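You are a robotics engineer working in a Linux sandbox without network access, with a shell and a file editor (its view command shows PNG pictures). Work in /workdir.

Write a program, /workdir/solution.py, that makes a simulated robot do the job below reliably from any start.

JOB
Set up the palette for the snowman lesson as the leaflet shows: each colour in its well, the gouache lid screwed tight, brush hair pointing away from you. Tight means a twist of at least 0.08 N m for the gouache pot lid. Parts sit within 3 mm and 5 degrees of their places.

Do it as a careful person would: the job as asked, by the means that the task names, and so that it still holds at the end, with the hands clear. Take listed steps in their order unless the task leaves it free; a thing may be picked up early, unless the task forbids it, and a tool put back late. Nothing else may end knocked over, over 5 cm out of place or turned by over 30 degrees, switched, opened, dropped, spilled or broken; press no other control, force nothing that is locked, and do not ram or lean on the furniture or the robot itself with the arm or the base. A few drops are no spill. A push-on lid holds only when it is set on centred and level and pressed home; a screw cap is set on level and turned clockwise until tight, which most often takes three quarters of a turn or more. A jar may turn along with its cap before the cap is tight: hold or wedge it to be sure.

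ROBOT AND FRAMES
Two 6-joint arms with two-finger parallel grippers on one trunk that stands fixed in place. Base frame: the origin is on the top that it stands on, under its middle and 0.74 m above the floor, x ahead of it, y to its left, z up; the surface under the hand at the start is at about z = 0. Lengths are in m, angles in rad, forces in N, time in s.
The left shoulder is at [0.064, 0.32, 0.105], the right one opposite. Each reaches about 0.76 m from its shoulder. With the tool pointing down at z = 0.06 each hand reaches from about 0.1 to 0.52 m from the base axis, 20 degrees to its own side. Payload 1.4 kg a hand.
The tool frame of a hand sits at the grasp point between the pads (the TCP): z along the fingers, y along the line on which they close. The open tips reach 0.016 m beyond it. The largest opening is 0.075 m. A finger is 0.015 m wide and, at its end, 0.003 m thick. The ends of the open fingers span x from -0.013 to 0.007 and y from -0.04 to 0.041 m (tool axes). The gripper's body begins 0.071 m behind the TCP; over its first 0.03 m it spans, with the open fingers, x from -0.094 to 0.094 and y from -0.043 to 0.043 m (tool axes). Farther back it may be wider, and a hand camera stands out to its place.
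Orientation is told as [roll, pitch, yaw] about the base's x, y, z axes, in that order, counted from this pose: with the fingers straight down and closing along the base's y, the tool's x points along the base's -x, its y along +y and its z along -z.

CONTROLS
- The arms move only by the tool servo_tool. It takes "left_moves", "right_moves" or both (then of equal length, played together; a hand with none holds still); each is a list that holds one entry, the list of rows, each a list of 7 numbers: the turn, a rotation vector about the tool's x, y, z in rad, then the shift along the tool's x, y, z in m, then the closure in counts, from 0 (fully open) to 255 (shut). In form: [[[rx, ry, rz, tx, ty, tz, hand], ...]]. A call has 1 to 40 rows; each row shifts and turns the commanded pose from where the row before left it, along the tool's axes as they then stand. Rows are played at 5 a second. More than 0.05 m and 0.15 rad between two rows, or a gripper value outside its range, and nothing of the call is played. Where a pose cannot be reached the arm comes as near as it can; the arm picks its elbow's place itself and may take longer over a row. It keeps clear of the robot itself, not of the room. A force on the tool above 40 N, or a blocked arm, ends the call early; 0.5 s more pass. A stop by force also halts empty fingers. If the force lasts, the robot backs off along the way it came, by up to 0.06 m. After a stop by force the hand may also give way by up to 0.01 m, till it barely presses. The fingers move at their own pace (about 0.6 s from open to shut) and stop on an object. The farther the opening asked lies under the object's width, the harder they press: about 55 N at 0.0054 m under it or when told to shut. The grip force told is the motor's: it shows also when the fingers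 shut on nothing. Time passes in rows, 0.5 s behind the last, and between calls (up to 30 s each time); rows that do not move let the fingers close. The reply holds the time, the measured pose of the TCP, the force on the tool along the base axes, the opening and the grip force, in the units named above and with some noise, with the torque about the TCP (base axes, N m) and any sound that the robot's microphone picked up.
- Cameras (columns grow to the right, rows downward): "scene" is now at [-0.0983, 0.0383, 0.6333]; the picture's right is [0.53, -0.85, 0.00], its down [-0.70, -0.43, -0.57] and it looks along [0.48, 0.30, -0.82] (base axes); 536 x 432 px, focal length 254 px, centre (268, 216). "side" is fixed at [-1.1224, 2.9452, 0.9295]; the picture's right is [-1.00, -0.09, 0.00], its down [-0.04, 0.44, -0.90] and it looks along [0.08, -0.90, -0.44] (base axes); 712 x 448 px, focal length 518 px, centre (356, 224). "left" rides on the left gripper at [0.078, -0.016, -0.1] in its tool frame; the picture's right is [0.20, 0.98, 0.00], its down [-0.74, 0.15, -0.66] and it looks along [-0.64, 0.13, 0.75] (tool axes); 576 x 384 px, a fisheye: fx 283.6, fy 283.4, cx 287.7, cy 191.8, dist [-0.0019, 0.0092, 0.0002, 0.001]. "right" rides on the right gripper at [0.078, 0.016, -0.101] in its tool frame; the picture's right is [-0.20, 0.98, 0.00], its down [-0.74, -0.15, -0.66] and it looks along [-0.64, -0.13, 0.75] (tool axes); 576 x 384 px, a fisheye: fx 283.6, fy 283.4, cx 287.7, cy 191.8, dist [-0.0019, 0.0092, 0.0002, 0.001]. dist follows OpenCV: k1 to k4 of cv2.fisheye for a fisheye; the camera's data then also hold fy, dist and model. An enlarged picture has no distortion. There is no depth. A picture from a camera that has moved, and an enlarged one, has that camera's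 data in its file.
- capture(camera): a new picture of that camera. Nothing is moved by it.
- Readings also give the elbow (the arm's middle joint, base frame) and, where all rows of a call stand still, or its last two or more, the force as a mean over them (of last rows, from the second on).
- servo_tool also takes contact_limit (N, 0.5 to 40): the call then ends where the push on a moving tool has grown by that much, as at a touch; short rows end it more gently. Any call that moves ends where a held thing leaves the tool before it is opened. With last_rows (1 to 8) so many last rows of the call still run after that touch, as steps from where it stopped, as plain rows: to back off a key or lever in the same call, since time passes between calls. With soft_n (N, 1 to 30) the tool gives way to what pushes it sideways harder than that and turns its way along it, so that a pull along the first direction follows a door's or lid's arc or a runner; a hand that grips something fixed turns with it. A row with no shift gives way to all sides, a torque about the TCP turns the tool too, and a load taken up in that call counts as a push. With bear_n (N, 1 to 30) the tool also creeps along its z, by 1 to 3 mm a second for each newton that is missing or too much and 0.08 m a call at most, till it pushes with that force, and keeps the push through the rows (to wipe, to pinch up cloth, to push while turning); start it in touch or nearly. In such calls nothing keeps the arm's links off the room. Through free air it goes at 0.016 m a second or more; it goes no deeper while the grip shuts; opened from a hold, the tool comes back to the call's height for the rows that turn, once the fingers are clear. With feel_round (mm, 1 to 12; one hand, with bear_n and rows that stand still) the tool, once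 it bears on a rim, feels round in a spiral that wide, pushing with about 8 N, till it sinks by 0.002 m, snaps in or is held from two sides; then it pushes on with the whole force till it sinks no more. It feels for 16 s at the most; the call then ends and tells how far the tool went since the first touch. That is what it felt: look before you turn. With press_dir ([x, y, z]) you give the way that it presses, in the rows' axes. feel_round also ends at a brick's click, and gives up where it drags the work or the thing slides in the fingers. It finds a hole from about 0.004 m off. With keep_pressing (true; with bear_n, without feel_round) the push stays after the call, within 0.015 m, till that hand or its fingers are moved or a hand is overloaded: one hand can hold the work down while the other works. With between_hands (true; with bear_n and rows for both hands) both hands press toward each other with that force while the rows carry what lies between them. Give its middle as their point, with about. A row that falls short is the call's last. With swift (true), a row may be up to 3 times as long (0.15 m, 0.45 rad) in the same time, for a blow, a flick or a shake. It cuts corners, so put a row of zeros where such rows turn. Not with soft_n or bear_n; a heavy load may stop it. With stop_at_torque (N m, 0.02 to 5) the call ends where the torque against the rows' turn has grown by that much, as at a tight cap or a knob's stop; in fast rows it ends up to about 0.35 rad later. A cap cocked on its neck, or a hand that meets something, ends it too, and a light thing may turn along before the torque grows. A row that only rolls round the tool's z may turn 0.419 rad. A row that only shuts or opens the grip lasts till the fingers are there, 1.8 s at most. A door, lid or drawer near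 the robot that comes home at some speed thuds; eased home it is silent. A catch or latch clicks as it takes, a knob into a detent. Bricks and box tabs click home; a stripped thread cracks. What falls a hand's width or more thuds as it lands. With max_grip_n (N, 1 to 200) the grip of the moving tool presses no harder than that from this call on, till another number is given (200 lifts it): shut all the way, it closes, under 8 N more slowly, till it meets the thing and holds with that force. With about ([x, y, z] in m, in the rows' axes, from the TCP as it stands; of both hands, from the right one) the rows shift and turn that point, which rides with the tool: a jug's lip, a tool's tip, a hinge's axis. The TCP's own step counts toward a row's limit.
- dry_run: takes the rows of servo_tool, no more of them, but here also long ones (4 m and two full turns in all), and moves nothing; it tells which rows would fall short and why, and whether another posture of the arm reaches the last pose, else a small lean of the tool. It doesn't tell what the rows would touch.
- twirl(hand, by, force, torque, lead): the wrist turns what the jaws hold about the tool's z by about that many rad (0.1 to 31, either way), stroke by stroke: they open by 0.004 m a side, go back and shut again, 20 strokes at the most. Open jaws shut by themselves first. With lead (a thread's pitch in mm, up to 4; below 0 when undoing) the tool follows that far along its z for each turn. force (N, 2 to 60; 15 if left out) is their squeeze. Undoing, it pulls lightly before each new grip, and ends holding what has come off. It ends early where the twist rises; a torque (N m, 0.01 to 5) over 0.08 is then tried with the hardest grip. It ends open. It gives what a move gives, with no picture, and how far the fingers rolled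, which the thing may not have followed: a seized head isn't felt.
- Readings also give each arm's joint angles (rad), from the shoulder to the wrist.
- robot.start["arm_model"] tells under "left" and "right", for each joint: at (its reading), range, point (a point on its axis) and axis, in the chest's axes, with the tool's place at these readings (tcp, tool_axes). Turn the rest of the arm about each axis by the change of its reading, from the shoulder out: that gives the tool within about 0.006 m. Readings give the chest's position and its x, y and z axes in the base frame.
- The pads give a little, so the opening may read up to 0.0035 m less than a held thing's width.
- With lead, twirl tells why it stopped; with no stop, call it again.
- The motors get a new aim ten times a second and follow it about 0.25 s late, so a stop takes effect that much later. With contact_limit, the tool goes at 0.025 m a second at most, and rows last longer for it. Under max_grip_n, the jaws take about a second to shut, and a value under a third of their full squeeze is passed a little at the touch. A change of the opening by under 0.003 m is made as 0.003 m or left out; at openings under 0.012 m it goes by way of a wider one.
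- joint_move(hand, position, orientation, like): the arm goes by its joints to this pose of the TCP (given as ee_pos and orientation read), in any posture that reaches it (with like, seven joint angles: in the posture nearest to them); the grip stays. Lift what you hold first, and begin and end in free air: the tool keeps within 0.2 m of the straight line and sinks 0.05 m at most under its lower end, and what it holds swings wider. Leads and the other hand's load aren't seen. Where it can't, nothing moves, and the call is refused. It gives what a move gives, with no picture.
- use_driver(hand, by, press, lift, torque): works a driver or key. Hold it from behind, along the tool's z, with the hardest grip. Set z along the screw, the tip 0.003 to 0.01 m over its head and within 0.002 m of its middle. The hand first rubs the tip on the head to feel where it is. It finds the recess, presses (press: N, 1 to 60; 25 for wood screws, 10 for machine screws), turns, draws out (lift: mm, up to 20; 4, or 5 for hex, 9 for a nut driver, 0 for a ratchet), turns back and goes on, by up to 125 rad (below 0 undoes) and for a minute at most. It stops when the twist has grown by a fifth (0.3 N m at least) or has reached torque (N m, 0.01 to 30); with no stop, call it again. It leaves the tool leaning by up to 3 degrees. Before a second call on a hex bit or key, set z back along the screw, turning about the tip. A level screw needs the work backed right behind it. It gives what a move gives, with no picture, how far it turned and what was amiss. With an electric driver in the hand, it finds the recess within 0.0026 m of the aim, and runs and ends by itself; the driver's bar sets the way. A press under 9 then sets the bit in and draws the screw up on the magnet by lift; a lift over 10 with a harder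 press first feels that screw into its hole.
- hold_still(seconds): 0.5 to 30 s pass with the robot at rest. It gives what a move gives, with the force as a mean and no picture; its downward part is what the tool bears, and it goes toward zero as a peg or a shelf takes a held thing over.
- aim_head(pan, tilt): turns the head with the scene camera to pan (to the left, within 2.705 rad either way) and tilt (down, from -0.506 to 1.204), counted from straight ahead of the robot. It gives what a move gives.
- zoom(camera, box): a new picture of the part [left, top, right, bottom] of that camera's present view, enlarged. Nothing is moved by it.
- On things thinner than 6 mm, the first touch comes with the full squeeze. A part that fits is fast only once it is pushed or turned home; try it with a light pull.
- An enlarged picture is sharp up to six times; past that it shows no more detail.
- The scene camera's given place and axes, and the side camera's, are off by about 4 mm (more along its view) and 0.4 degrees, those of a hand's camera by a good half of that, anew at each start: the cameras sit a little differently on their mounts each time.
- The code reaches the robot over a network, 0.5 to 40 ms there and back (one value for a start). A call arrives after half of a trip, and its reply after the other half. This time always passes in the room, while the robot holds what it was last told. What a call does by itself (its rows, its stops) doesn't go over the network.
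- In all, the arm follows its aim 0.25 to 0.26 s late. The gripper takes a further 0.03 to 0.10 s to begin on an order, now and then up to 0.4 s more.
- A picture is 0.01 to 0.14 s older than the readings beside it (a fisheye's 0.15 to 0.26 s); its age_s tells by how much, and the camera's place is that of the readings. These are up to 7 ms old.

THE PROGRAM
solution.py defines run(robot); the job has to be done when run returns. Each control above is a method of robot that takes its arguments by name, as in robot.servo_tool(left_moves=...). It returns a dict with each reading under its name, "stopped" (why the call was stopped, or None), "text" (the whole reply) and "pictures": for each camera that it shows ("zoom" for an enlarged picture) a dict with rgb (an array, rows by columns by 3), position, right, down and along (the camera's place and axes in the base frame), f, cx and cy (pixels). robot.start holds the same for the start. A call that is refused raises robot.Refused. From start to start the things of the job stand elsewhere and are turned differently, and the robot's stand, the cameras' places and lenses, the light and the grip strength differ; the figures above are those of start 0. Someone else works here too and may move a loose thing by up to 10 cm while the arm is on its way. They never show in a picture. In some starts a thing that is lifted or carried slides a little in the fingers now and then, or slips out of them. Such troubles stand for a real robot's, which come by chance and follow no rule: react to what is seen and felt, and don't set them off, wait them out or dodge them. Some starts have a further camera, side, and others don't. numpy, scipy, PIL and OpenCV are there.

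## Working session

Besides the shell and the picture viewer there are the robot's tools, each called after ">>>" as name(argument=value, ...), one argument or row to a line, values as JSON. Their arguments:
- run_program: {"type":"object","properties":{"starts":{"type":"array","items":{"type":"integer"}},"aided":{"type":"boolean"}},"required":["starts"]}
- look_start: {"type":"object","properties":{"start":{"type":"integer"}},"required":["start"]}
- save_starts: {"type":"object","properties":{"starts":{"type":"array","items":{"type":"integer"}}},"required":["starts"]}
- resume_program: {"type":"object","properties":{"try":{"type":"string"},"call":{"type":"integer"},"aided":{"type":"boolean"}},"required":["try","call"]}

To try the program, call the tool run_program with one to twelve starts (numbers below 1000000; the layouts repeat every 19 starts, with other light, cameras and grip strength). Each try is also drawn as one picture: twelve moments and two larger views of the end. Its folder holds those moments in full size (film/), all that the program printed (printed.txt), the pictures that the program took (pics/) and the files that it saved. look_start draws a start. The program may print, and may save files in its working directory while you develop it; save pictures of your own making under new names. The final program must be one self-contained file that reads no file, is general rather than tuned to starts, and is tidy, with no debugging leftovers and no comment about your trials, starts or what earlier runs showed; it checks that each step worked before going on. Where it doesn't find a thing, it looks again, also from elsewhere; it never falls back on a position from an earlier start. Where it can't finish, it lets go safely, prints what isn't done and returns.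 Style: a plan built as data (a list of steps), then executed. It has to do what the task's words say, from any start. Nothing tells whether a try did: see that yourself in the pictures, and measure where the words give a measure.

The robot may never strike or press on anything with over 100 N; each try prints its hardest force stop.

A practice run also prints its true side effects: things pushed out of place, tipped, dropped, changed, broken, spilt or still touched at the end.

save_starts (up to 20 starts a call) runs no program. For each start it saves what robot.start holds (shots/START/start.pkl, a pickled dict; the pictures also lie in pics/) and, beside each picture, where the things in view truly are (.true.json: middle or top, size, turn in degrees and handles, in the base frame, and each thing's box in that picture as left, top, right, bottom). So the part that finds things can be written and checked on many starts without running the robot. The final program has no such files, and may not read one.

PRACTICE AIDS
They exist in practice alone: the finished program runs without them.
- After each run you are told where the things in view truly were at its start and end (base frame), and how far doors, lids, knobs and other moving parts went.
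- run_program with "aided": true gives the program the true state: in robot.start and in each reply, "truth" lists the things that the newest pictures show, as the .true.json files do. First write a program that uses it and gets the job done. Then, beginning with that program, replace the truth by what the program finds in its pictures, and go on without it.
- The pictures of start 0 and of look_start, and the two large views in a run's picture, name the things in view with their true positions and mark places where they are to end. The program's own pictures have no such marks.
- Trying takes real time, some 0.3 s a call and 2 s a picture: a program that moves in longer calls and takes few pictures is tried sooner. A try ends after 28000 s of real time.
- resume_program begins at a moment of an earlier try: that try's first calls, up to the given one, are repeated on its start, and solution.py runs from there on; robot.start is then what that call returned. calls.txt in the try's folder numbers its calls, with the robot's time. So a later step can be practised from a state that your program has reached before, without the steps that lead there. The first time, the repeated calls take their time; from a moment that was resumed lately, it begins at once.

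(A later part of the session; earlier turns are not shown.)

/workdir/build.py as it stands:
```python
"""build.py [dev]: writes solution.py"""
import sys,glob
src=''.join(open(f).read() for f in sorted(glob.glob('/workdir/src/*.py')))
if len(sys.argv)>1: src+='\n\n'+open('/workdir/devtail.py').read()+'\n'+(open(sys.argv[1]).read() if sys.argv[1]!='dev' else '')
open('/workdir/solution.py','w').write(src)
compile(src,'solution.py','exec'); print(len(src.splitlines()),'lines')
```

```bash
cd /workdir && cat src/i_job.py
```

```text
# -------------------------------------------------------------------- the job

def parts():
    """The leaflet: each part with its colour, in percent of the palette's white, and its place."""
    colours = {"leaf green": (34, 72, 17), "lemon": (110, 102, 10), "orange": (110, 54, 14), "ochre": (89, 71, 32),
               "turquoise": (19, 72, 75), "cobalt": (21, 36, 90), "violet": (48, 24, 74), "grey": (59, 62, 66),
               "sienna": (48, 28, 19), "red": (99, 19, 17), "rose": (108, 51, 78), "black": (23, 22, 22)}
    floor = -WELL_DEPTH
    return [Thing(name + " pan", PAN, colour, (*well, floor)) for (name, colour), well in zip(colours.items(), PAN_WELLS)] + [
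        Thing("mixing dish", DISH, (37, 48, 74), (*DISH_WELL, floor), -np.pi / 2),
        Thing("gouache pot", POT, (115, 118, 120), (*POT_WELL, floor)),
        Thing("dipper", DIPPER, (32, 33, 34), (*DIPPER_WELL, floor)),
        Thing("lid", LID, (33, 34, 36), (*POT_WELL, floor + 0.04), entry=0.006, sink=0.0045),
        Thing("wash brush", WASH_BRUSH, (22, 51, 51), (0, CRADLES[0], 0.0155), entry=POST_TOP - 0.0155),
        Thing("round brush", ROUND_BRUSH, (61, 19, 18), (0.0009, CRADLES[1], 0.0146), entry=POST_TOP - 0.0146)]


GRIP_FORCE, TOUCH_FORCE = 20, 8
LID_TORQUE, THREAD_PITCH, STROKE = 0.15, 0.003, 3.8
ATTEMPTS = 20
SPIRAL = [pose(radius * rot(turn * Z) @ X) for radius, turn in np.linspace((0.8 * MM, 0), (2.2 * MM, 4 * np.pi), 17)]
PARKED = [(1.3, 0.3, 0.16, 0.2)] + [(heading, 0.24, 0.16, 0.2) for heading in (1.3, 0.9, 0.5, 0.2, 0.0)]
SWUNG_BACK, SWUNG_IN = [(2.3, 0.45, 0.17, 0.55)], [(-0.5, 0.42, 0.17, 0.5)]
SURVEY_POSTURES = [(SWUNG_BACK, SWUNG_BACK), (SWUNG_IN, SWUNG_BACK), (SWUNG_BACK, SWUNG_IN)]
SCOUTING = grid(np.arange(-1.6, 2.1, 0.6), (0.2,)).tolist() + grid(np.arange(1.4, -1.1, -0.4), (0.37,)).tolist()
SURVEY_TILES = grid((-0.23, 0.05), (-0.4, -0.19, 0.02, 0.23, 0.44), (0,))


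class Job:
    def __init__(self, robot):
        self.robot = robot
        self.arms = [Arm(robot, side) for side in ("left", "right")]
        self.things = {thing.name: thing for thing in parts()}
        self.desk = self.head = self.head_error = self.white = None
        self.desk_doubted = self.lid_tight = False
        self.setbacks = (Trouble, robot.Refused, ValueError, cv2.error)

    # ---- moving about

    def travel(self, arm, tool):
        goal = arm.solve(tool, 0.005)
        path = None if goal is None else way_to(self.desk, arm, goal)
        if path is None:
            raise Trouble("the %s arm has no free way" % arm.side)
        arm.travel(path)

    def has_room(self, arm, tool):
        joints = arm.solve(tool)
        return joints is not None and room_at(arm, joints, WIDEST, self.desk.obstacles(arm)) > 0.015

    def take_posture(self, arm, postures):
        """Takes the first of these postures to which there is a free way."""
        for posture in postures:
            tool = polar(arm, *posture)
            if gap(arm.tool, tool)[0] < 0.03:
                return
            path = self.has_room(arm, tool) and way_to(self.desk, arm, arm.solve(tool))
            if path:
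                return arm.travel(path)

    def back_off(self, arm):
        """Gets a hand out from between things; it keeps only what it has a known hold on."""
        if arm.load is not None and arm.opening < arm.load.kind.width - 6 * MM:
            arm.load.frame, arm.load = None, None
        if arm.load is None and arm.closure == 255 and arm.opening > 3 * MM:
            arm.open_to(arm.opening + 6 * MM)
            arm.play(arm.still(1))
        tool = arm.tool
        way = Z if arm.load else -tool[:3, 2]
        for height in (0.1, 0.085, 0.07):
            path = arm.straight(pose((height - tool[2, 3]) / max(way[2], 0.6) * way) @ tool)
            if tool[2, 3] < height - 0.01 and path is not None:
                arm.follow(path, 0.4)
                return

    def employ(self, arm):
        for other in self.arms:
            if other is not arm:
                self.take_posture(other, PARKED)
        if len(arm.sightings) < 3:
            self.calibrate(arm)

    # ---- the head's camera

    def orient(self):
        """Finds the palette and turns the head to it."""
        view = View(self.robot.start["pictures"]["scene"])
        for pan in (None, 0.5, -0.5, 0.0):
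            if pan is not None:
                self.robot.aim_head(pan=pan, tilt=0.95)
                view = View(self.robot.capture(camera="scene")["pictures"]["scene"])
            fit = best_fit([find_palette(view, [pose(point, rot(yaw * Z)) for yaw in np.arange(-9, 10, 3) * DEG], 0.07)
                            for point in grid((0.27, 0.4), np.arange(-0.5, 0.51, 0.125), (PALETTE_TOP,))], np.eye(4))
            if fit.score > 0.7:
                break
        else:
            raise Trouble("the palette is not to be seen")
        palette = pose(view.on_level(view.project(fit.frame[:3, 3]), PALETTE_TOP), rot(yaw_of(fit.frame) * Z))
        self.desk = Desk(palette, list(self.things.values()), self.arms)
        sight = apply(palette, (-0.08, 0.05, 0)) - view.frame[:3, 3] * [1, 0, 1]
        self.robot.aim_head(pan=float(np.arctan2(sight[1], sight[0])), tilt=float(np.arctan2(-sight[2], norm(sight[:2]))))
        self.head = View(self.robot.capture(camera="scene")["pictures"]["scene"])
        return True

    def head_view(self, point, radius):
        box = self.head.box(point, radius, self.head.size[0] / self.head.size[1])
        view = View(self.robot.zoom(camera="scene", box=box)["pictures"]["zoom"])
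        if self.head_error is not None:
            view.frame = self.head_error @ view.frame
        view.white = self.white
        self.desk.hide_robot(view)
        return view

    def check_palette(self):
        """The first time this ties the head's camera to the palette; later it follows a palette that has moved."""
        desk = self.desk
        view = self.head_view(desk.palette[:3, 3], 0.24)
        clear = view.without(desk.hulls(view))
        fit = refine([clear], palette_edges, desk.palette, desk.palette, np.repeat([1 * MM, 0.2 * DEG], 3), (3, 2, 2))
        if self.head_error is None or fit.score < SURE:
            other = find_palette(clear, [desk.palette @ turned(yaw * Z) for yaw in np.arange(-10, 11, 2) * DEG], 0.1)
            fit = other if self.head_error is None or other.score > fit.score + 0.1 else fit
        if fit.score < 0.6:
            raise Trouble("the palette is not to be seen")
        if self.head_error is None:
            self.head_error, self.white = desk.palette @ inv(fit.frame), white_of(view, fit.frame)
            return
        seen = pose(view.on_level(view.project(fit.frame[:3, 3]), PALETTE_TOP), rot(yaw_of(fit.frame) * Z))
        shift, turn = gap(seen, desk.palette)
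        if shift > 2 * MM or turn > 0.6 * DEG:
            for thing in desk.things:
                if thing.placed:
                    thing.frame = seen @ inv(desk.palette) @ thing.frame
            desk.palette = seen

    def sweep_for(self, views, tilts, wanted):
        samples = {id(thing.kind): thing for thing in wanted if tilts in [LEVEL, TIPPED] + falls_of(thing.kind)}
        return [sighting for thing in samples.values() for sighting in sweep(self.desk, views, thing, tilts)]

    def survey(self, wanted, thorough=True):
        """Looks over the desk with the head's camera, the arms out of its way, till these things are clearly seen."""
        rounds, sightings, unseen = [], [], wanted
        for postures in SURVEY_POSTURES if thorough else SURVEY_POSTURES[:1]:
            if not unseen:
                return
            for arm, posture in sorted(zip(self.arms, postures), key=lambda pair: pair[1] is SWUNG_IN):
                self.take_posture(arm, posture + PARKED)
            self.check_palette()
            rounds.append([self.head_view(point, 0.19) for point in apply(self.desk.origin, SURVEY_TILES)])
            for tilts in (LEVEL, TIPPED):
                sightings += self.sweep_for(rounds[-1], tilts, unseen)
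                unseen = set(wanted) - set(claim(self.desk, sightings))
        for views in rounds * thorough:
            sightings += self.sweep_for(views, FALLEN, unseen) + self.sweep_for(views, INVERTED, unseen)
            unseen = set(wanted) - set(claim(self.desk, sightings))

    def look_round(self):
        self.survey(self.desk.things)
        return True

    def find(self, thing):
        """Looks for a thing with the head's camera, and then from close by with the hands'."""
        self.survey([thing])
        for arm, (heading, radius) in itertools.product(self.arms, SCOUTING):
            if thing.frame is not None and not (thing.doubtful and len(thing.refuted) > 1):
                return
            tool = polar(arm, heading, radius, 0.16, 0.25)
            if self.desk.covers(tool[:3, 3], 0.05) and self.has_room(arm, tool):
                self.employ(arm)
                self.travel(arm, tool)
                view = arm.look()
                views = [view.without(self.desk.hulls(view))]
                claim(self.desk, [sighting for tilts in (LEVEL, TIPPED, FALLEN, INVERTED)
                                  for sighting in self.sweep_for(views, tilts, [thing])])
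        if thing.frame is None:
            thing.refuted.clear()
            raise Trouble("the %s is nowhere to be seen" % thing.name, ATTEMPTS // 2)

    # ---- the hands' cameras

    def calibrate(self, arm):
        """Learns the errors of an arm's readings from views of its fingers and of the palette."""
        arm.open_to(WIDEST)
        fingers_found = False
        for spin, height, lean, aside in ((0, 0.14, 0.15, 0), (0.7, 0.11, 0.0, 0.06), (-0.7, 0.12, 0.35, -0.06),
                                          (0.3, 0.13, 0.3, 0), (-0.3, 0.13, 0.1, 0)):
            sight = (apply(self.desk.palette, (-0.02, aside, 0)) - arm.chain.base) * [1, 1, 0]
            far = np.clip((norm(sight) - 0.4) / 0.2, 0, 1)
            turn = rot((np.arctan2(sight[1], sight[0]) + spin * (1 - 0.4 * far)) * Z)
            offset = sight - 0.06 * turn @ X
            offset *= np.clip(norm(offset), 0.22, 0.4) / norm(offset)
            self.travel(arm, pose(arm.chain.base + offset + height * Z, turn @ rot(-(lean + 0.2 * far) * Y) @ FINGERS_DOWN))
            fingers_found = fingers_found or arm.find_fingers()
            if fingers_found:
                view = arm.look()
                fit = self.palette_in([view], arm, True)
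                if fit.score > 0.6:
                    arm.white = white_of(view, fit.frame) if arm.white is None else arm.white
                    arm.learn(inv(arm.tool) @ fit.frame, fit.covariance, self.desk.palette)
            if len(arm.sightings) >= 3:
                return
        raise Trouble("the %s hand's camera does not make out its fingers and the palette" % arm.side)

    def palette_in(self, views, arm, afar=False, guess=None):
        """Fits the palette in pictures from this hand, the widest first."""
        desk = self.desk
        views = [view.without(desk.hulls(view)) for view in views]
        guess = desk.palette if guess is None else guess
        if afar:
            guesses = [guess @ turned(yaw * Z) for yaw in np.arange(-9, 10, 1.5) * DEG]
            if not arm.sightings:
                guesses = [arm.tool @ inv(tool) @ guess for tool in arm.possible_tools()]
            guess = find_palette(views[0], guesses, 0.03).frame
        spread = np.repeat([3 * MM, 1 * DEG], 3) * (3 if afar else 1)
        fit = refine(views[:1], palette_edges, guess, guess, spread, (8, 5, 3))
        return refine(views, palette_edges, fit.frame, guess, spread, (5, 3, 2, 2))

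    def examine(self, arm, thing):
        """Takes a close look at a loose thing and its neighbours."""
        desk, kind, before = self.desk, thing.kind, thing.frame
        view = arm.look(thing.middle, 0.065 + kind.half[0])
        clear = view.without(desk.hulls(view, thing))
        guesses = [raised(before, height) @ turned(yaw * Z) for yaw in np.arange(-6, 7, 3) * DEG for height in (-0.004, 0.004)]
        fit = best_fit([] if is_brush(kind) else [pinpoint(clear, kind.edges, guesses, 0.025, CLOSE_UP)], before)
        fit = close_fit(desk, clear, kind, thing.middle, fit)
        middle, colour = middle_of(kind, fit.frame), colour_of(view, kind, fit.frame)
        likelier = [other for other in desk.things if other.kind is kind and not other.placed and not has_fallen(fit.frame)
                    and mismatch(other, colour) < mismatch(thing, colour) - 0.5]
        if fit.score < 0.5 or fit.seen < 0.3 or likelier or any(
                norm(other.middle - middle) < 0.012 for other in desk.lying(thing)):
            thing.refute()
            raise Trouble("the %s is not where it was seen" % thing.name)
        thing.frame, thing.doubtful = aligned(kind, fit.frame, before), False
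        shift = thing.middle - middle_of(kind, before)
        for other in desk.lying(thing):
            if not other.placed and not is_brush(other.kind) and norm(other.middle - thing.middle) < 0.085:
                fit = pinpoint(view, other.kind.edges, [pose(share * shift) @ other.frame for share in (0, 1)], 0.012, CLOSE_UP)
                if fit.score > LIKELY and fit.seen > 0.5:
                    other.frame = fit.frame

    def inspect_load(self, arm):
        """Measures how the thing sits in the fingers; gives the picture."""
        thing = arm.load
        kind, guess = thing.kind, arm.tool @ arm.hold
        view = arm.look(middle_of(kind, guess), 0.045 + 0.8 * kind.half[0])
        fit = fit_in_hand(view, thing, guess, arm.tool @ pose(PAD * Z))
        if fit.score < 0.45:
            raise Trouble("the %s is not to be seen in the fingers" % thing.name)
        thing.frame = aligned(kind, fit.frame, guess)
        arm.hold = inv(arm.tool) @ thing.frame
        return view

    # ---- picking and putting

    def nudge(self, thing):
        """Pushes a thing out of a cramped place with the fingertips; tells whether there was a way to."""
        nudge = None if thing.doubtful else Planner(self.desk, thing).next_nudge()
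        if nudge is None:
            return False
        arm, end = nudge.arm, pose(nudge.shift) @ nudge.start
        self.employ(arm)
        thing.missed.append(nudge.start)
        arm.open_to(nudge.opening)
        self.travel(arm, nudge.over)
        if arm.slide(nudge.start, speed=0.15, contact_limit=TOUCH_FORCE) and gap(arm.tool, nudge.start)[0] > 5 * MM:
            raise Trouble("the fingers did not get behind the %s" % thing.name)
        arm.slide(end, speed=0.1, contact_limit=TOUCH_FORCE)
        way = unit(nudge.shift)
        thing.frame = pose(max((arm.tool - nudge.start)[:3, 3] @ way - 9 * MM, 0) * way) @ thing.frame
        arm.slide(pose(-6 * MM * way) @ arm.tool, pose(CARRY * Z - 6 * MM * way) @ arm.tool)
        self.survey([thing], False)
        return True

    def approach(self, thing, transfer, homeward):
        """Brings a hand over the thing; gives the transfer that holds up to a close look."""
< truncated lines 276-317 >
...opening - thing.kind.width < 0.3 * thing.kind.width:
            raise Trouble("the fingers did not close on the %s" % thing.name)

    def check_grip(self, arm):
        if arm.opening < arm.load.kind.width - 6 * MM:
            raise Trouble("the %s has slipped out of the fingers" % arm.load.name)

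    def release(self, arm):
        """Opens a little and draws the fingers back."""
        thing, tool = arm.load, arm.tool
        thing.frame = tool @ arm.hold
        arm.open_to(max(arm.opening, thing.kind.width) + 2 * Planner.PUT_GAPS[0])
        arm.play(arm.still(1))
        arm.load = None
        hover = hover_of(tool, thing, thing.frame)
        arm.slide(between(tool, hover, 0.45), speed=0.4)
        arm.open_to(WIDEST)
        arm.slide(hover)

    def carry(self, arm, frame):
        """Brings the load over this pose and looks whether it can still be set down there; gives the picture."""
        thing, hold = arm.load, arm.hold
        self.travel(arm, lifted_of(frame @ inv(hold), thing, frame))
        self.check_grip(arm)
        view = self.inspect_load(arm)
        self.check_hold(arm, hold, frame)
        return view

    def check_hold(self, arm, hold, frame):
        thing = arm.load
        shift, turn = gap(hold, arm.hold)
        if (shift > 5 * MM or turn > 6 * DEG) and not access(arm, self.desk.obstacles(arm), thing, frame, inv(arm.hold),
                                                             Planner.PUT_GAPS):
            raise Trouble("the %s has shifted in the fingers" % thing.name)

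    def rest(self, arm, frame):
        """Sets the load down at a resting place."""
        thing = arm.load
        self.carry(arm, frame)
        tool = frame @ inv(arm.hold)
        arm.slide(raised(tool, 0.035))
        arm.slide(raised(tool, 0.007), speed=0.12, contact_limit=TOUCH_FORCE)
        arm.slide(raised(tool, -0.008), speed=0.04, contact_limit=5)
        self.check_grip(arm)
        if arm.tool[2, 3] > tool[2, 3] + 0.011:
            self.desk.blocked.append(frame[:3, 3])
            raise Trouble("something lies where the %s was to rest" % thing.name)
        self.release(arm)
        thing.frame = settled(self.desk, thing.kind, thing.frame)

    def unload(self, arm):
        """Sets the load down on a free spot however it is held, or else right under the hand."""
        thing, hold = arm.load, arm.hold
        turns = [rot(yaw * Z) @ (arm.tool @ hold)[:3, :3] for yaw in np.arange(0, 360, 30) * DEG]
        for frame in itertools.chain.from_iterable(Planner(self.desk, thing).spots(turns)):
            over = raised(frame @ inv(hold), 0.04)
            if self.has_room(arm, over) and arm.straight(raised(over, -0.05), start=over):
                with contextlib.suppress(Trouble):
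                    self.travel(arm, over)
                break
        drop = apply(arm.tool @ hold, thing.skin)[:, 2].min() + 0.005
        arm.slide(raised(arm.tool, -drop), speed=0.08, contact_limit=TOUCH_FORCE)
        self.release(arm)
        thing.frame = settled(self.desk, thing.kind, thing.frame)

    def line_up(self, arm, home):
        """Carries the load to its place; gives the palette's pose as this hand sees it."""
        desk = self.desk
        close = self.carry(arm, desk.palette @ home)
        views = [arm.look(), close]
        fit = self.palette_in(views, arm)
        if fit.score < 0.6:
            fit = self.palette_in(views, arm, True)
        if fit.score < 0.6 or gap(fit.frame, desk.palette)[0] > 0.012:
            self.desk_doubted = True
            raise Trouble("the palette is not where it was seen")
        seen = inv(arm.tool) @ fit.frame
        arm.learn(seen, fit.covariance, desk.palette)
        return arm.tool @ seen

    def take_aim(self, arm, palette, home, height):
        """Holds the load at this height over its place till it is seen to be steady; gives the palette's pose."""
        desk, thing = self.desk, arm.load
        for _ in range(4):
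            hold = arm.hold
            arm.slide(raised(palette @ home, height) @ inv(hold), speed=0.2)
            self.check_grip(arm)
            view = self.inspect_load(arm)
            palette = refine([view.without(desk.hulls(view))], palette_edges, palette, palette,
                             np.repeat([1 * MM, 0.15 * DEG], 3), (8, 5, 3, 2, 2)).frame
            self.check_hold(arm, hold, palette @ home)
            if norm(apply(hold, thing.skin) - apply(arm.hold, thing.skin), axis=1).max() < 2 * MM:
                break
        return palette

    def insert(self, arm, home):
        """Lowers the load into its place. Where it catches on the rim, it is circled under a light push."""
        def over(height):
            return raised(palette @ home, height) @ inv(arm.hold)

        def goes_down():
            arm.slide(over(-1.2 * MM), speed=0.06, contact_limit=TOUCH_FORCE)
            self.check_grip(arm)
            return arm.tool[2, 3] < over(2.8 * MM)[2, 3]

        palette, entry = self.line_up(arm, home), arm.load.entry
        arm.slide(over(entry + 0.016))
        for _ in range(4):
            palette = self.take_aim(arm, palette, home, entry + 0.006)
            arm.slide(over(entry + 0.003), speed=0.1)
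            if goes_down():
                return
            pushing = over(arm.tool[2, 3] - over(1.2 * MM)[2, 3])
            arm.slide(*(offset @ pushing for offset in SPIRAL), pushing, speed=0.03)
            if goes_down():
                return
            arm.slide(over(entry + 0.011), speed=0.2)
        self.desk_doubted = True
        raise Trouble("the %s does not go into its place" % arm.load.name)

    def confirm(self, arm, thing):
        """Looks from the hand whether the thing sits in its place."""
        desk, kind = self.desk, thing.kind
        view = arm.look(thing.middle, 0.06 + kind.half[0])
        view.frame = desk.palette @ inv(self.palette_in([view], arm).frame) @ view.frame
        view = view.without(desk.hulls(view, thing))
        home = aligned(kind, desk.palette @ thing.home, thing.frame)
        fit = fit_in_place(view, thing, home)
        if fit.score < LIKELY or not (is_brush(kind) or fit.score > SEATED and is_home(thing, fit.frame, home)):
            fit = close_fit(desk, view, kind, thing.middle, fit)
        thing.placed = fit.score > 0.45 and is_home(thing, fit.frame, home)
        if fit.score > 0.45:
            thing.frame = fit.frame
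        return thing.placed

    # ---- the lid

    def turn_lid(self, arm, angle):
        """Turns the lid along its thread, clockwise if above zero, as far as the wrist goes.

        Gives how far it went, and whether the twist stopped it."""
        tool, first = arm.tool, arm.joints[5]
        centre, path = pose((tool @ arm.hold)[:3, 3]), []
        for count, turn in enumerate(np.sign(angle) * np.arange(0.03, abs(angle), 0.095)):
            sunk = min(0.5 * count, 1) * MM + THREAD_PITCH * turn / (2 * np.pi)
            joints = arm.solve(raised(centre @ turned(-turn * Z) @ inv(centre) @ tool, -sunk))
            if joints is None:
                break
            path.append(joints)
        reason = arm.play(arm.rows(path), stop_at_torque=LID_TORQUE * (1 if angle > 0 else 4))
        return abs(arm.joints[5] - first), reason is not None

    def stroke(self, lid):
        """Grips the lid on the pot and turns it once; tells whether it has come to a firm stop."""
        planner = Planner(self.desk, lid)
        seats = planner.seats(planner.keys)
        if not seats:
            raise Trouble("no hand can turn the lid")
        (arm, index), seat = min(seats.items(), key=lambda item: item[1].cost)
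        self.employ(arm)
        arm.open_to(WIDEST)
        self.travel(arm, hover_of(seat.tool, lid, lid.frame))
        if not self.confirm(arm, lid):
            raise Trouble("the lid does not sit on the pot")
        grip = planner.grips[index]
        self.grasp(arm, lid, pose(lid.frame[:3, 3], seat.frame[:3, :3]) @ grip, lid.kind.width + 0.012)
        arm.load, arm.hold = lid, inv(grip)
        try:
            firm = self.turn_lid(arm, STROKE)[1]
            if firm:
                slack, firm = self.turn_lid(arm, 1.0)
                firm = firm and slack < 0.5
        finally:
            self.release(arm)
        if not self.confirm(arm, lid):
            raise Trouble("the lid does not sit on the pot")
        return firm

    # ---- the steps; each tells whether it is done

    def place(self, name):
        thing = self.things[name]
        if thing.kind is LID and not self.things["gouache pot"].placed:
            raise Trouble("the gouache pot is not in its well")
        if not thing.placed:
            self.advance(thing)
        return thing.placed

    def tighten(self, name):
        """Turns the lid till it stops firmly with its thread used up."""
        lid = self.things[name]
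        if self.place(name) and not self.lid_tight:
            firm = self.stroke(lid)
            sunk = (self.desk.palette @ lid.home)[2, 3] - lid.frame[2, 3]
            self.lid_tight = firm and sunk > lid.sink - 1.5 * MM
        return self.lid_tight

    def fetch(self, thing, homeward):
        """Picks the thing up and gives the transfer so begun; or else makes room for that."""
        desk = self.desk
        if thing.frame is None:
            self.find(thing)
        for other in lying_on(desk, thing):
            return self.advance(other, False)
        transfer = Planner(desk, thing).next_transfer(homeward)
        if transfer and transfer.pick.cost > AWKWARD and self.nudge(thing):
            return None
        transfer = self.approach(thing, transfer, homeward)
        if thing.placed:
            return None
        if transfer:
            self.pick(thing, transfer)
            return transfer
        other = hindrance(desk, thing) if homeward else None
        if other is not None:
            self.advance(other, False)
        elif not self.nudge(thing):
            if thing.doubtful:
                thing.refute()
            thing.doubtful = self.desk_doubted = True
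            raise Trouble("no hand gets at the %s" % thing.name)
        return None

    def advance(self, thing, homeward=True):
        """Makes one transfer: home if the grip allows it, else to a resting place."""
        desk = self.desk
        transfer = None if any(arm.load is thing for arm in self.arms) else self.fetch(thing, homeward)
        arm = next((arm for arm in self.arms if arm.load is thing), None)
        if arm is None:
            return None
        if transfer is None or transfer.pick.askew or arm.opening > thing.kind.width + 1 * MM:
            self.inspect_load(arm)
            transfer = Planner(desk, thing).next_transfer(homeward, arm)
            if transfer is None:
                return self.unload(arm)
        if not transfer.home:
            return self.rest(arm, transfer.put.frame)
        self.insert(arm, inv(desk.palette) @ transfer.put.frame)
        try:
            if thing.kind is LID:
                self.turn_lid(arm, STROKE)
        finally:
            self.release(arm)
        if not self.confirm(arm, thing):
            raise Trouble("the %s does not sit in its place" % thing.name)

    def clear_hands(self):
        for arm in self.arms:
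            self.back_off(arm)
            if arm.load is not None:
                self.unload(arm)
        for arm in self.arms:
            self.take_posture(arm, PARKED)

    def review(self):
        """Looks at the palette with the head's camera; what is not seen in its place counts as undone."""
        desk = self.desk
        for arm in self.arms:
            self.take_posture(arm, SWUNG_BACK + PARKED)
        self.check_palette()
        views = [self.head_view(apply(desk.palette, (0, side, 0.01)), 0.125) for side in (0.095, -0.095)]
        for thing in desk.things:
            if thing.placed and not (thing.kind is POT and self.things["lid"].placed):
                view = views[int(thing.home[1, 3] < 0)]
                home = desk.palette @ thing.home
                fit = fit_in_place(view.without(desk.hulls(view, thing)), thing, home)
                thing.placed = (fit.score > 0.5 and is_home(thing, fit.frame, home, 1.5)
                                and mismatch(thing, colour_of(view, thing.kind, fit.frame)) < 1.2)
        return True

    def recover(self, troubles):
        """Frees the hands after a trouble, and looks over the desk anew if the troubles go on."""
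        for arm in self.arms:
            self.back_off(arm)
            arm.mishaps += 1
            if arm.load is not None and arm.mishaps > 2:
                self.unload(arm)
        if self.desk is not None and (self.desk_doubted or troubles % 3 == 0):
            self.desk_doubted = False
            self.survey([thing for thing in self.desk.lying() if not thing.placed], False)
            self.check_palette()

    def carry_out(self, step):
        """Works at a step till it is done or the attempts are used up."""
        attempts, troubles, pending = 0, 0, False
        while attempts < ATTEMPTS:
            try:
                if pending:
                    pending = False
                    self.recover(troubles)
                for arm in self.arms:
                    if arm.load is not None and (arm.load.name,) != step.arguments:
                        self.advance(arm.load, False)
                if step.action(self, *step.arguments):
                    return True
                attempts += 1
            except self.setbacks as trouble:
                print("%s: %s" % (step.words, trouble))
                attempts, troubles, pending = attempts + getattr(trouble, "attempts", 1), troubles + 1, True
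        with contextlib.suppress(*self.setbacks):
            self.recover(1)
        return False


# ------------------------------------------------------------------- the plan

Step = namedtuple("Step", "words action arguments")


def make_plan():
    """The leaflet's steps in its order."""
    plan = []
    for thing in parts():
        plan.append(Step("put the %s in its place" % thing.name, Job.place, (thing.name,)))
        if thing.kind is LID:
            plan.append(Step("screw the lid tight", Job.tighten, (thing.name,)))
    return plan


PREPARATION = [Step("find the palette", Job.orient, ()), Step("look over the desk", Job.look_round, ())]
REVIEW = Step("look over the palette", Job.review, ())


def run(robot):
    job, plan = Job(robot), make_plan()
    undone = plan
    if all(job.carry_out(step) for step in PREPARATION):
        for step in plan + [REVIEW]:
            job.carry_out(step)
        undone = [step for step in plan if not job.carry_out(step)]
        with contextlib.suppress(*job.setbacks):
            job.clear_hands()
    for step in undone:
        print("Not done:", step.words)
    if not undone:
        print("The palette is set up.")
```

```bash
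cd /workdir && export OMP_NUM_THREADS=1 && python build.py && head -60 solution.py && grep -nE "open\(|pickle|truth|print\(|import |TODO|debug|trial|layout" solution.py; awk '{ if (length($0)>130) c++ } END {print "long lines:", c+0}' solution.py; python -m pyflakes solution.py 2>&1 | head
```

```text
2302 lines
"""Sets up the watercolour palette as the leaflet shows.

The head camera surveys the desk; the hand cameras then fit edge models of the
palette and of each part, which steers every grasp and every insertion.
Poses are 4 x 4 matrices in the base frame, lengths are in m, angles in rad.
"""
import contextlib
import copy
import functools
import itertools
from collections import namedtuple

import cv2
import numpy as np
from numpy.lib.stride_tricks import sliding_window_view
from numpy.linalg import inv, norm
from scipy.optimize import least_squares, linear_sum_assignment
from scipy.spatial.transform import Rotation

# ---------------------------------------------------------------- geometry

X, Y, Z = np.eye(3)
FINGERS_DOWN = np.diag([-1.0, 1.0, -1.0])
MM = 0.001
DEG = np.pi / 180


class Trouble(Exception):
    """A step did not work out; it uses up this many of the step's attempts."""

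    def __init__(self, words, attempts=1):
        super().__init__(words)
        self.attempts = attempts


def rot(vector):
    return cv2.Rodrigues(np.asarray(vector, float))[0]


def rotvec(matrix):
    return Rotation.from_matrix(matrix[:3, :3]).as_rotvec()


def grid(*axes):
    return np.stack(np.meshgrid(*axes, indexing="ij"), -1).reshape(-1, len(axes))


def pose(position=(0, 0, 0), matrix=np.eye(3)):
    result = np.eye(4)
    result[:3, :3], result[:3, 3] = matrix, position
    return result


def turned(vector):
    return pose(matrix=rot(vector))


def twist(six):
    return pose(six[:3], rot(six[3:]))

7:import contextlib
8:import copy
9:import functools
10:import itertools
11:from collections import namedtuple
13:import cv2
14:import numpy as np
15:from numpy.lib.stride_tricks import sliding_window_view
16:from numpy.linalg import inv, norm
17:from scipy.optimize import least_squares, linear_sum_assignment
18:from scipy.spatial.transform import Rotation
310:        def misses(trial):
311:            return np.concatenate([((view.project(apply(trial, points)) - aims) * normals).sum(1)
2264:                print("%s: %s" % (step.words, trouble))
2300:        print("Not done:", step.words)
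2302:        print("The palette is set up.")
long lines: 0
python3.13: No module named pyflakes
```

```bash
cd /workdir && sed -n 274,320p src/i_job.py; cat t108.py
```

```text
    def approach(self, thing, transfer, homeward):
        """Brings a hand over the thing; gives the transfer that holds up to a close look."""
        thing.approaches += 1
        for _ in range(3):
            if transfer is None:
                break
            arm = transfer.arm
            self.employ(arm)
            arm.open_to(WIDEST)
            thing.missed.append(transfer.pick.tool)
            self.travel(arm, hover_of(transfer.pick.tool, thing, thing.frame))
            thing.missed.pop()
            if gap(thing.frame, self.desk.palette @ thing.home)[0] < 0.015 and self.confirm(arm, thing):
                break
            self.examine(arm, thing)
            planner = Planner(self.desk, thing)
            transfer = planner.renewed(transfer) or planner.next_transfer(homeward)
            if transfer and transfer.arm is arm:
                shift, turn = gap(arm.tool, hover_of(transfer.pick.tool, thing, thing.frame))
                if shift < 0.02 and turn < 25 * DEG:
                    return transfer
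        return None

    def pick(self, thing, transfer):
        arm, tool = transfer.arm, transfer.pick.tool
        thing.missed.append(tool)
        self.grasp(arm, thing, tool, transfer.pick.opening)
        miss = apply(inv(arm.tool), tool[:3, 3]) * [1, 0, 1]
        arm.load, arm.hold, arm.mishaps = thing, pose(miss) @ inv(transfer.grip), 0
        arm.slide(raised(arm.tool, 0.01), lifted_of(tool, thing, thing.frame))
        self.check_grip(arm)
        thing.missed.pop()
        thing.approaches = 0

    def grasp(self, arm, thing, tool, opening):
        hover = hover_of(tool, thing, thing.frame)
        arm.open_to(opening)
        if not (arm.slide(hover) or arm.slide(between(tool, hover, 0.5), speed=0.4)):
            arm.slide(tool, speed=0.12, contact_limit=TOUCH_FORCE)
        if gap(arm.tool, tool)[0] > 3.5 * MM:
            raise Trouble("the fingers met something on the way to the %s" % thing.name)
        arm.open_to(0)
        arm.play(arm.still(2), max_grip_n=GRIP_FORCE)
        if not -5 * MM < arm.opening - thing.kind.width < 0.3 * thing.kind.width:
            raise Trouble("the fingers did not close on the %s" % thing.name)

    def check_grip(self, arm):
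# montage of the last two head views of each run
import sys,glob,cv2,numpy as np
tiles=[]
for d in sorted(glob.glob('/workdir/runs/'+sys.argv[1])):
    fs=sorted(glob.glob(d+'/views/*_head.pkl'))[-2:]
    if fs:
        import pickle; ims=[cv2.imdecode(pickle.load(open(f,'rb'))['view']['rgb'],1)[:,:,::-1] for f in fs]
    else:
        ims=[cv2.imread(f) for f in sorted(glob.glob(d+'/pics/*zoom*.png'),key=lambda f:int(f.split('/')[-1].split('_')[0]))[-2:]]
    t=np.hstack([cv2.resize(np.ascontiguousarray(i),(400,322),interpolation=cv2.INTER_AREA) for i in ims]); cv2.putText(t,d.split('start')[-1],(5,22),0,.8,(0,0,255),2); tiles.append(t)
if len(tiles)%2: tiles.append(0*tiles[0])
cv2.imwrite('/workdir/v/a.png',np.vstack([np.hstack(tiles[i:i+2]) for i in range(0,len(tiles),2)]))
```

>>> run_program(
  starts=[152,154,156,157,158,161],
)

```text
start 152: the program ran to its end; ended at 851 s after 495 calls; force stops 0; side effects: none; picture: runs/032_start152/film.png
truly, at the start (base frame, m): ochre paint pan middle [0.406, 0.588, 0.02], turned 161.0 degrees; orange paint pan middle [0.199, 0.37, 0.02], turned -99.0 degrees; lemon paint pan middle [0.487, 0.697, 0.02], turned 43.0 degrees; leaf green paint pan middle [0.279, 0.547, 0.02], turned -1.0 degrees; turquoise paint pan middle [0.478, 0.597, 0.02], turned 114.0 degrees; cobalt paint pan middle [0.343, 0.538, 0.02], turned 130.0 degrees; violet paint pan middle [0.044, 0.508, 0.011], turned 30.0 degrees; grey paint pan middle [0.331, 0.726, 0.02], turned 119.0 degrees; sienna paint pan middle [0.234, 0.66, 0.02], turned -24.0 degrees; red paint pan middle [0.414, 0.515, 0.02], turned 81.0 degrees; rose paint pan middle [0.099, 0.429, 0.011], turned 43.0 degrees; black paint pan middle [0.412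, 0.715, 0.02], turned 166.0 degrees; mixing dish middle [0.3, 0.015, 0.02], turned 0.0 degrees; steel dipper middle [0.505, -0.045, 0.032], turned -94.0 degrees; square gouache pot middle [0.143, 0.434, 0.026], turned -79.0 degrees; teal wash brush middle [0.349, -0.075, 0.029], turned 0.0 degrees
truly, at the end (base frame, m): ochre paint pan middle [0.278, 0.37, 0.025], turned 90.0 degrees; orange paint pan middle [0.326, 0.37, 0.025], turned 180.0 degrees; lemon paint pan middle [0.374, 0.37, 0.025], turned -90.0 degrees; leaf green paint pan middle [0.422, 0.37, 0.025], turned 90.0 degrees; turquoise paint pan middle [0.423, 0.315, 0.025], turned 0.0 degrees; cobalt paint pan middle [0.422, 0.27, 0.025], turned 90.0 degrees; violet paint pan middle [0.422, 0.227, 0.025], turned 91.0 degrees; grey paint pan middle [0.421, 0.183, 0.025], turned 0.0 degrees; sienna paint pan middle [0.279, 0.315, 0.025], turned -90.0 degrees; red paint pan middle [0.278, 0.271, 0.025], turned 0.0 degrees; rose paint pan middle [0.278, 0.227, 0.025], turned 90.0 degrees; black paint pan middle [0.278, 0.183, 0.025], turned 90.0 degrees; mixing dish middle [0.35, 0.25, 0.025], turned -90.0 degrees; steel dipper middle [0.4, 0.129, 0.037], turned 116.0 degrees; square gouache pot middle [0.295, 0.128, 0.037], turned 1.0 degrees; teal wash brush middle [0.348, 0.456, 0.043], turned 0.0 degrees
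The palette is set up.

start 154: the program ran to its end; ended at 920 s after 535 calls; force stops 0; side effects: none; picture: runs/032_start154/film.png
truly, at the start (base frame, m): ochre paint pan middle [0.426, 0.247, 0.02], turned -107.0 degrees; orange paint pan middle [0.122, 0.015, 0.011], turned 77.0 degrees; lemon paint pan middle [0.493, 0.334, 0.02], turned 50.0 degrees; leaf green paint pan middle [0.266, 0.22, 0.02], turned 83.0 degrees; turquoise paint pan middle [0.509, 0.134, 0.02], turned 141.0 degrees; cobalt paint pan middle [0.273, 0.168, 0.02], turned 87.0 degrees; violet paint pan middle [0.334, 0.219, 0.02], turned -105.0 degrees; grey paint pan middle [0.526, 0.207, 0.019], turned -45.0 degrees; sienna paint pan middle [0.224, 0.162, 0.02], turned -89.0 degrees; red paint pan middle [0.419, 0.135, 0.02], turned -94.0 degrees; rose paint pan middle [0.209, 0.052, 0.02], turned -164.0 degrees; black paint pan middle [0.357, 0.346, 0.017], turned -93.0 degrees; mixing dish middle [0.3, -0.385, 0.02], turned 0.0 degrees; steel dipper middle [0.508, -0.43, 0.032], turned 66.0 degrees; square gouache pot middle [0.081, 0.109, 0.023], turned -48.0 degrees; teal wash brush middle [0.349, -0.475, 0.029], turned 0.0 degrees
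truly, at the end (base frame, m): ochre paint pan middle [0.278, -0.03, 0.025], turned 179.0 degrees; orange paint pan middle [0.326, -0.03, 0.025], turned 0.0 degrees; lemon paint pan middle [0.374, -0.03, 0.025], turned 0.0 degrees; leaf green paint pan middle [0.422, -0.03, 0.025], turned 0.0 degrees; turquoise paint pan middle [0.422, -0.085, 0.025], turned -1.0 degrees; cobalt paint pan middle [0.422, -0.129, 0.025], turned -1.0 degrees; violet paint pan middle [0.422, -0.173, 0.025], turned 90.0 degrees; grey paint pan middle [0.422, -0.217, 0.025], turned 180.0 degrees; sienna paint pan middle [0.278, -0.086, 0.025], turned -90.0 degrees; red paint pan middle [0.278, -0.129, 0.025], turned -179.0 degrees; rose paint pan middle [0.278, -0.174, 0.025], turned 180.0 degrees; black paint pan middle [0.278, -0.218, 0.025], turned 90.0 degrees; mixing dish middle [0.35, -0.151, 0.025], turned -90.0 degrees; steel dipper middle [0.399, -0.273, 0.037], turned 65.0 degrees; square gouache pot middle [0.295, -0.272, 0.037], turned 90.0 degrees; teal wash brush middle [0.348, 0.055, 0.043], turned 0.0 degrees
The palette is set up.

start 156: the program ran to its end; ended at 779 s after 480 calls; force stops 0; side effects: none; picture: runs/032_start156/film.png
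truly, at the start (base frame, m): ochre paint pan middle [0.4, 0.614, 0.02], turned 126.0 degrees; orange paint pan middle [0.319, 0.547, 0.02], turned 28.0 degrees; lemon paint pan middle [0.486, 0.699, 0.02], turned 173.0 degrees; leaf green paint pan middle [0.206, 0.485, 0.02], turned -114.0 degrees; turquoise paint pan middle [0.362, 0.7, 0.02], turned -136.0 degrees; cobalt paint pan middle [0.103, 0.404, 0.011], turned -176.0 degrees; violet paint pan middle [0.07, 0.537, 0.011], turned -134.0 degrees; grey paint pan middle [0.486, 0.589, 0.02], turned -140.0 degrees; sienna paint pan middle [0.094, 0.625, 0.011], turned 92.0 degrees; red paint pan middle [0.419, 0.535, 0.02], turned -94.0 degrees; rose paint pan middle [0.227, 0.683, 0.02], turned -123.0 degrees; black paint pan middle [0.419, 0.671, 0.02], turned -86.0 degrees; mixing dish middle [0.3, 0.015, 0.02], turned 0.0 degrees; steel dipper middle [0.413, 0.022, 0.032], turned 180.0 degrees; square gouache pot middle [0.036, 0.602, 0.023], turned -99.0 degrees; teal wash brush middle [0.349, -0.075, 0.029], turned 0.0 degrees
truly, at the end (base frame, m): ochre paint pan middle [0.278, 0.37, 0.025], turned 89.0 degrees; orange paint pan middle [0.326, 0.37, 0.025], turned -91.0 degrees; lemon paint pan middle [0.374, 0.37, 0.025], turned 90.0 degrees; leaf green paint pan middle [0.422, 0.37, 0.025], turned -90.0 degrees; turquoise paint pan middle [0.422, 0.315, 0.025], turned -179.0 degrees; cobalt paint pan middle [0.422, 0.272, 0.025], turned 90.0 degrees; violet paint pan middle [0.422, 0.227, 0.025], turned 180.0 degrees; grey paint pan middle [0.422, 0.183, 0.025], turned -180.0 degrees; sienna paint pan middle [0.278, 0.315, 0.025], turned 90.0 degrees; red paint pan middle [0.278, 0.271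, 0.025], turned -90.0 degrees; rose paint pan middle [0.278, 0.227, 0.025], turned -180.0 degrees; black paint pan middle [0.278, 0.183, 0.025], turned -90.0 degrees; mixing dish middle [0.35, 0.249, 0.025], turned -90.0 degrees; steel dipper middle [0.4, 0.128, 0.037], turned -149.0 degrees; square gouache pot middle [0.295, 0.128, 0.037], turned 92.0 degrees; teal wash brush middle [0.348, 0.456, 0.043], turned 0.0 degrees
put the round brush in its place: the round brush does not sit in its place
The palette is set up.

start 157: the program ran to its end; ended at 4341 s after 1638 calls; force stops 0; side effects: none; picture: runs/032_start157/film.png
truly, at the start (base frame, m): ochre paint pan middle [0.416, 0.045, 0.02], turned -153.0 degrees; orange paint pan middle [0.1, -0.013, 0.011], turned -179.0 degrees; lemon paint pan middle [0.385, 0.234, 0.02], turned 69.0 degrees; leaf green paint pan middle [0.21, -0.047, 0.02], turned 140.0 degrees; turquoise paint pan middle [0.508, 0.245, 0.016], turned 0.0 degrees; cobalt paint pan middle [0.195, -0.129, 0.02], turned 76.0 degrees; violet paint pan middle [0.314, 0.046, 0.02], turned 30.0 degrees; grey paint pan middle [0.512, 0.097, 0.02], turned 36.0 degrees; sienna paint pan middle [0.339, 0.159, 0.02], turned -121.0 degrees; red paint pan middle [0.503, 0.033, 0.02], turned -163.0 degrees; rose paint pan middle [0.195, 0.107, 0.02], turned 98.0 degrees; black paint pan middle [0.419, 0.171, 0.02], turned -86.0 degrees; mixing dish middle [0.3, -0.485, 0.02], turned 0.0 degrees; steel dipper middle [0.49, -0.491, 0.032], turned 106.0 degrees; square gouache pot middle [0.029, 0.133, 0.023], turned 163.0 degrees; teal wash brush middle [0.349, -0.575, 0.029], turned 0.0 degrees
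truly, at the end (base frame, m): ochre paint pan middle [0.278, -0.13, 0.025], turned 180.0 degrees; orange paint pan middle [0.326, -0.13, 0.025], turned 90.0 degrees; lemon paint pan middle [0.374, -0.13, 0.025], turned 0.0 degrees; leaf green paint pan middle [0.422, -0.13, 0.025], turned 89.0 degrees; turquoise paint pan middle [0.422, -0.185, 0.025], turned 179.0 degrees; cobalt paint pan middle [0.423, -0.23, 0.025], turned 180.0 degrees; violet paint pan middle [0.422, -0.273, 0.025], turned -1.0 degrees; grey paint pan middle [0.141, -0.006, 0.011], turned 180.0 degrees; sienna paint pan middle [0.278, -0.185, 0.025], turned -180.0 degrees; red paint pan middle [0.278, -0.229, 0.025], turned 90.0 degrees; rose paint pan middle [0.278, -0.273, 0.025], turned -180.0 degrees; black paint pan middle [0.278, -0.317, 0.025], turned -90.0 degrees; mixing dish middle [0.35, -0.25, 0.025], turned -90.0 degrees; steel dipper middle [0.4, -0.373, 0.037], turned 106.0 degrees; square gouache pot middle [0.295, -0.372, 0.037], turned 91.0 degrees; teal wash brush middle [0.349, -0.044, 0.043], turned -1.0 degrees
its place: the grey pan is not where it was seen
put the grey pan in its place: the grey pan is not where it was seen
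put the grey pan in its place: the fingers did not close on the grey pan
put the grey pan in its place: the fingers did not close on the grey pan
put the grey pan in its place: the fingers did not close on the grey pan
put the grey pan in its place: the fingers did not close on the grey pan
put the grey pan in its place: the fingers did not close on the grey pan
put the grey pan in its place: the fingers did not close on the grey pan
put the grey pan in its place: the fingers did not close on the grey pan
put the grey pan in its place: the fingers did not close on the grey pan
put the grey pan in its place: the fingers did not close on the grey pan
put the sienna pan in its place: the palette is not where it was seen
put the red pan in its place: something lies where the red pan was to rest
put the round brush in its place: the round brush does not sit in its place
put the violet pan in its place: the violet pan is not where it was seen
put the grey pan in its place: the fingers did not close on the grey pan
put the grey pan in its place: the fingers did not close on the grey pan
put the grey pan in its place: the fingers did not close on the grey pan
put the grey pan in its place: no hand gets at the grey pan
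put the grey pan in its place: no hand gets at the grey pan
put the grey pan in its place: the grey pan is not where it was seen
put the grey pan in its place: the fingers did not close on the grey pan
put the grey pan in its place: the fingers did not close on the grey pan
put the grey pan in its place: the fingers did not close on the grey pan
put the grey pan in its place: no hand gets at the grey pan
put the grey pan in its place: no hand gets at the grey pan
put the grey pan in its place: the fingers did not close on the grey pan
put the grey pan in its place: the fingers did not close on the grey pan
put the grey pan in its place: the fingers did not close on the grey pan
put the grey pan in its place: the fingers did not close on the grey pan
put the grey pan in its place: the fingers did not close on the grey pan
put the grey pan in its place: the fingers did not close on the grey pan
put the grey pan in its place: the fingers did not close on the grey pan
put the grey pan in its place: the fingers did not close on the grey pan
put the grey pan in its place: no hand gets at the grey pan
Not done: put the grey pan in its place

start 158: the program ran to its end; ended at 780 s after 469 calls; force stops 0; side effects: none; picture: runs/032_start158/film.png
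truly, at the start (base frame, m): ochre paint pan middle [0.498, 0.734, 0.02], turned 45.0 degrees; orange paint pan middle [0.123, 0.404, 0.011], turned -152.0 degrees; lemon paint pan middle [0.413, 0.566, 0.02], turned 122.0 degrees; leaf green paint pan middle [0.058, 0.438, 0.011], turned -109.0 degrees; turquoise paint pan middle [0.486, 0.535, 0.02], turned -95.0 degrees; cobalt paint pan middle [0.093, 0.545, 0.011], turned -87.0 degrees; violet paint pan middle [0.076, 0.623, 0.011], turned 143.0 degrees; grey paint pan middle [0.486, 0.603, 0.02], turned -91.0 degrees; sienna paint pan middle [0.199, 0.572, 0.02], turned 112.0 degrees; red paint pan middle [0.438, 0.723, 0.02], turned 79.0 degrees; rose paint pan middle [0.211, 0.337, 0.02], turned -11.0 degrees; black paint pan middle [0.419, 0.671, 0.02], turned -86.0 degrees; mixing dish middle [0.3, 0.015, 0.02], turned 0.0 degrees; steel dipper middle [0.48, -0.011, 0.032], turned 86.0 degrees; square gouache pot middle [0.191, 0.512, 0.032], turned -80.0 degrees; teal wash brush middle [0.349, -0.075, 0.029], turned 0.0 degrees
truly, at the end (base frame, m): ochre paint pan middle [0.279, 0.37, 0.025], turned -90.0 degrees; orange paint pan middle [0.326, 0.37, 0.025], turned -180.0 degrees; lemon paint pan middle [0.374, 0.37, 0.025], turned -90.0 degrees; leaf green paint pan middle [0.423, 0.37, 0.025], turned 90.0 degrees; turquoise paint pan middle [0.422, 0.315, 0.025], turned -89.0 degrees; cobalt paint pan middle [0.422, 0.27, 0.025], turned -90.0 degrees; violet paint pan middle [0.422, 0.226, 0.025], turned -180.0 degrees; grey paint pan middle [0.422, 0.184, 0.025], turned -90.0 degrees; sienna paint pan middle [0.278, 0.315, 0.025], turned 90.0 degrees; red paint pan middle [0.278, 0.271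, 0.025], turned 0.0 degrees; rose paint pan middle [0.278, 0.227, 0.025], turned -90.0 degrees; black paint pan middle [0.278, 0.183, 0.025], turned 90.0 degrees; mixing dish middle [0.349, 0.25, 0.025], turned -90.0 degrees; steel dipper middle [0.4, 0.127, 0.037], turned 86.0 degrees; square gouache pot middle [0.295, 0.128, 0.037], turned -90.0 degrees; teal wash brush middle [0.348, 0.455, 0.043], turned 0.0 degrees
put the round brush in its place: the left arm was stopped on its way: out of reach
The palette is set up.

start 161: the program ran to its end; ended at 813 s after 518 calls; force stops 0; side effects: none; picture: runs/032_start161/film.png
truly, at the start (base frame, m): ochre paint pan middle [0.376, 0.628, 0.02], turned -12.0 degrees; orange paint pan middle [0.365, 0.417, 0.02], turned 26.0 degrees; lemon paint pan middle [0.483, 0.601, 0.02], turned 34.0 degrees; leaf green paint pan middle [0.137, 0.51, 0.011], turned 105.0 degrees; turquoise paint pan middle [0.53, 0.448, 0.017], turned -22.0 degrees; cobalt paint pan middle [0.129, 0.41, 0.011], turned 112.0 degrees; violet paint pan middle [0.172, 0.274, 0.018], turned 33.0 degrees; grey paint pan middle [0.486, 0.503, 0.02], turned -91.0 degrees; sienna paint pan middle [0.048, 0.55, 0.011], turned -25.0 degrees; red paint pan middle [0.419, 0.435, 0.02], turned -94.0 degrees; rose paint pan middle [0.185, 0.348, 0.02], turned 103.0 degrees; black paint pan middle [0.431, 0.538, 0.02], turned -140.0 degrees; mixing dish middle [0.3, -0.085, 0.02], turned 0.0 degrees; steel dipper middle [0.424, -0.06, 0.032], turned -95.0 degrees; square gouache pot middle [0.281, 0.453, 0.032], turned 80.0 degrees; teal wash brush middle [0.349, -0.175, 0.029], turned 0.0 degrees
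truly, at the end (base frame, m): ochre paint pan middle [0.278, 0.271, 0.025], turned -180.0 degrees; orange paint pan middle [0.326, 0.271, 0.025], turned 0.0 degrees; lemon paint pan middle [0.375, 0.271, 0.025], turned 0.0 degrees; leaf green paint pan middle [0.422, 0.27, 0.025], turned 90.0 degrees; turquoise paint pan middle [0.422, 0.215, 0.025], turned -90.0 degrees; cobalt paint pan middle [0.423, 0.171, 0.025], turned -90.0 degrees; violet paint pan middle [0.422, 0.128, 0.025], turned 0.0 degrees; grey paint pan middle [0.422, 0.084, 0.025], turned -90.0 degrees; sienna paint pan middle [0.278, 0.215, 0.025], turned -91.0 degrees; red paint pan middle [0.278, 0.172, 0.025], turned 90.0 degrees; rose paint pan middle [0.278, 0.128, 0.025], turned -90.0 degrees; black paint pan middle [0.278, 0.083, 0.025], turned 0.0 degrees; mixing dish middle [0.35, 0.149, 0.025], turned -90.0 degrees; steel dipper middle [0.4, 0.027, 0.037], turned -125.0 degrees; square gouache pot middle [0.295, 0.028, 0.037], turned 2.0 degrees; teal wash brush middle [0.349, 0.356, 0.043], turned 0.0 degrees
put the wash brush in its place: the wash brush does not sit in its place
put the round brush in its place: the round brush does not sit in its place
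The palette is set up.
```

```bash
cd /workdir && cat -n runs/032_start157/printed.txt | head -24; ls runs/032_start157; head -c 600 runs/032_start157/calls.txt; echo; wc -l runs/032_start157/calls.txt; ls runs/032_start157/pics | wc -l
```

```text
     1	put the grey pan in its place: the grey pan is not where it was seen
     2	put the grey pan in its place: the grey pan is not where it was seen
     3	put the grey pan in its place: the fingers did not close on the grey pan
     4	put the grey pan in its place: the fingers did not close on the grey pan
     5	put the grey pan in its place: something lies where the grey pan was to rest
     6	put the grey pan in its place: the grey pan is not where it was seen
     7	put the grey pan in its place: no hand gets at the grey pan
     8	put the grey pan in its place: the grey pan is not where it was seen
     9	put the grey pan in its place: the grey pan is not where it was seen
    10	put the grey pan in its place: the fingers did not close on the grey pan
    11	put the grey pan in its place: the fingers did not close on the grey pan
    12	put the grey pan in its place: the fingers did not close on the grey pan
    13	put the grey pan in its place: the fingers did not close on the grey pan
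    14	put the grey pan in its place: the fingers did not close on the grey pan
    15	put the grey pan in its place: the fingers did not close on the grey pan
    16	put the grey pan in its place: the fingers did not close on the grey pan
    17	put the grey pan in its place: the fingers did not close on the grey pan
    18	put the grey pan in its place: the fingers did not close on the grey pan
    19	put the sienna pan in its place: the palette is not where it was seen
    20	put the red pan in its place: something lies where the red pan was to rest
    21	put the round brush in its place: the round brush does not sit in its place
    22	put the violet pan in its place: the violet pan is not where it was seen
    23	put the grey pan in its place: the fingers did not close on the grey pan
    24	put the grey pan in its place: the fingers did not close on the grey pan
calls.txt
film
film.png
pics
printed.txt
solution.py
1 3.7 s aim_head
2 3.7 s capture
3 9.5 s servo_tool
4 15.2 s servo_tool
5 15.2 s zoom
6 15.6 s zoom
7 15.6 s zoom
8 15.6 s zoom
9 15.7 s zoom
10 15.7 s zoom
11 15.7 s zoom
12 15.8 s zoom
13 15.8 s zoom
14 15.8 s zoom
15 15.9 s zoom
16 49.0 s servo_tool
17 55.0 s servo_tool
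18 55.0 s capture
19 55.0 s zoom
20 55.1 s capture
21 58.2 s servo_tool
22 58.2 s capture
23 62.7 s servo_tool
24 62.7 s capture
25 69.2 s servo_tool
26 69.2 s zoom
27 70.7 s servo_tool
28 72.1 s servo_tool
29 74.0 s servo_tool
30 76.1 s servo_tool
31 77.7 s servo_tool
32 80.3 s servo_tool
33 80.3 s zoom
34 80.3 s capture
35
1638 runs/032_start157/calls.txt
1598
```

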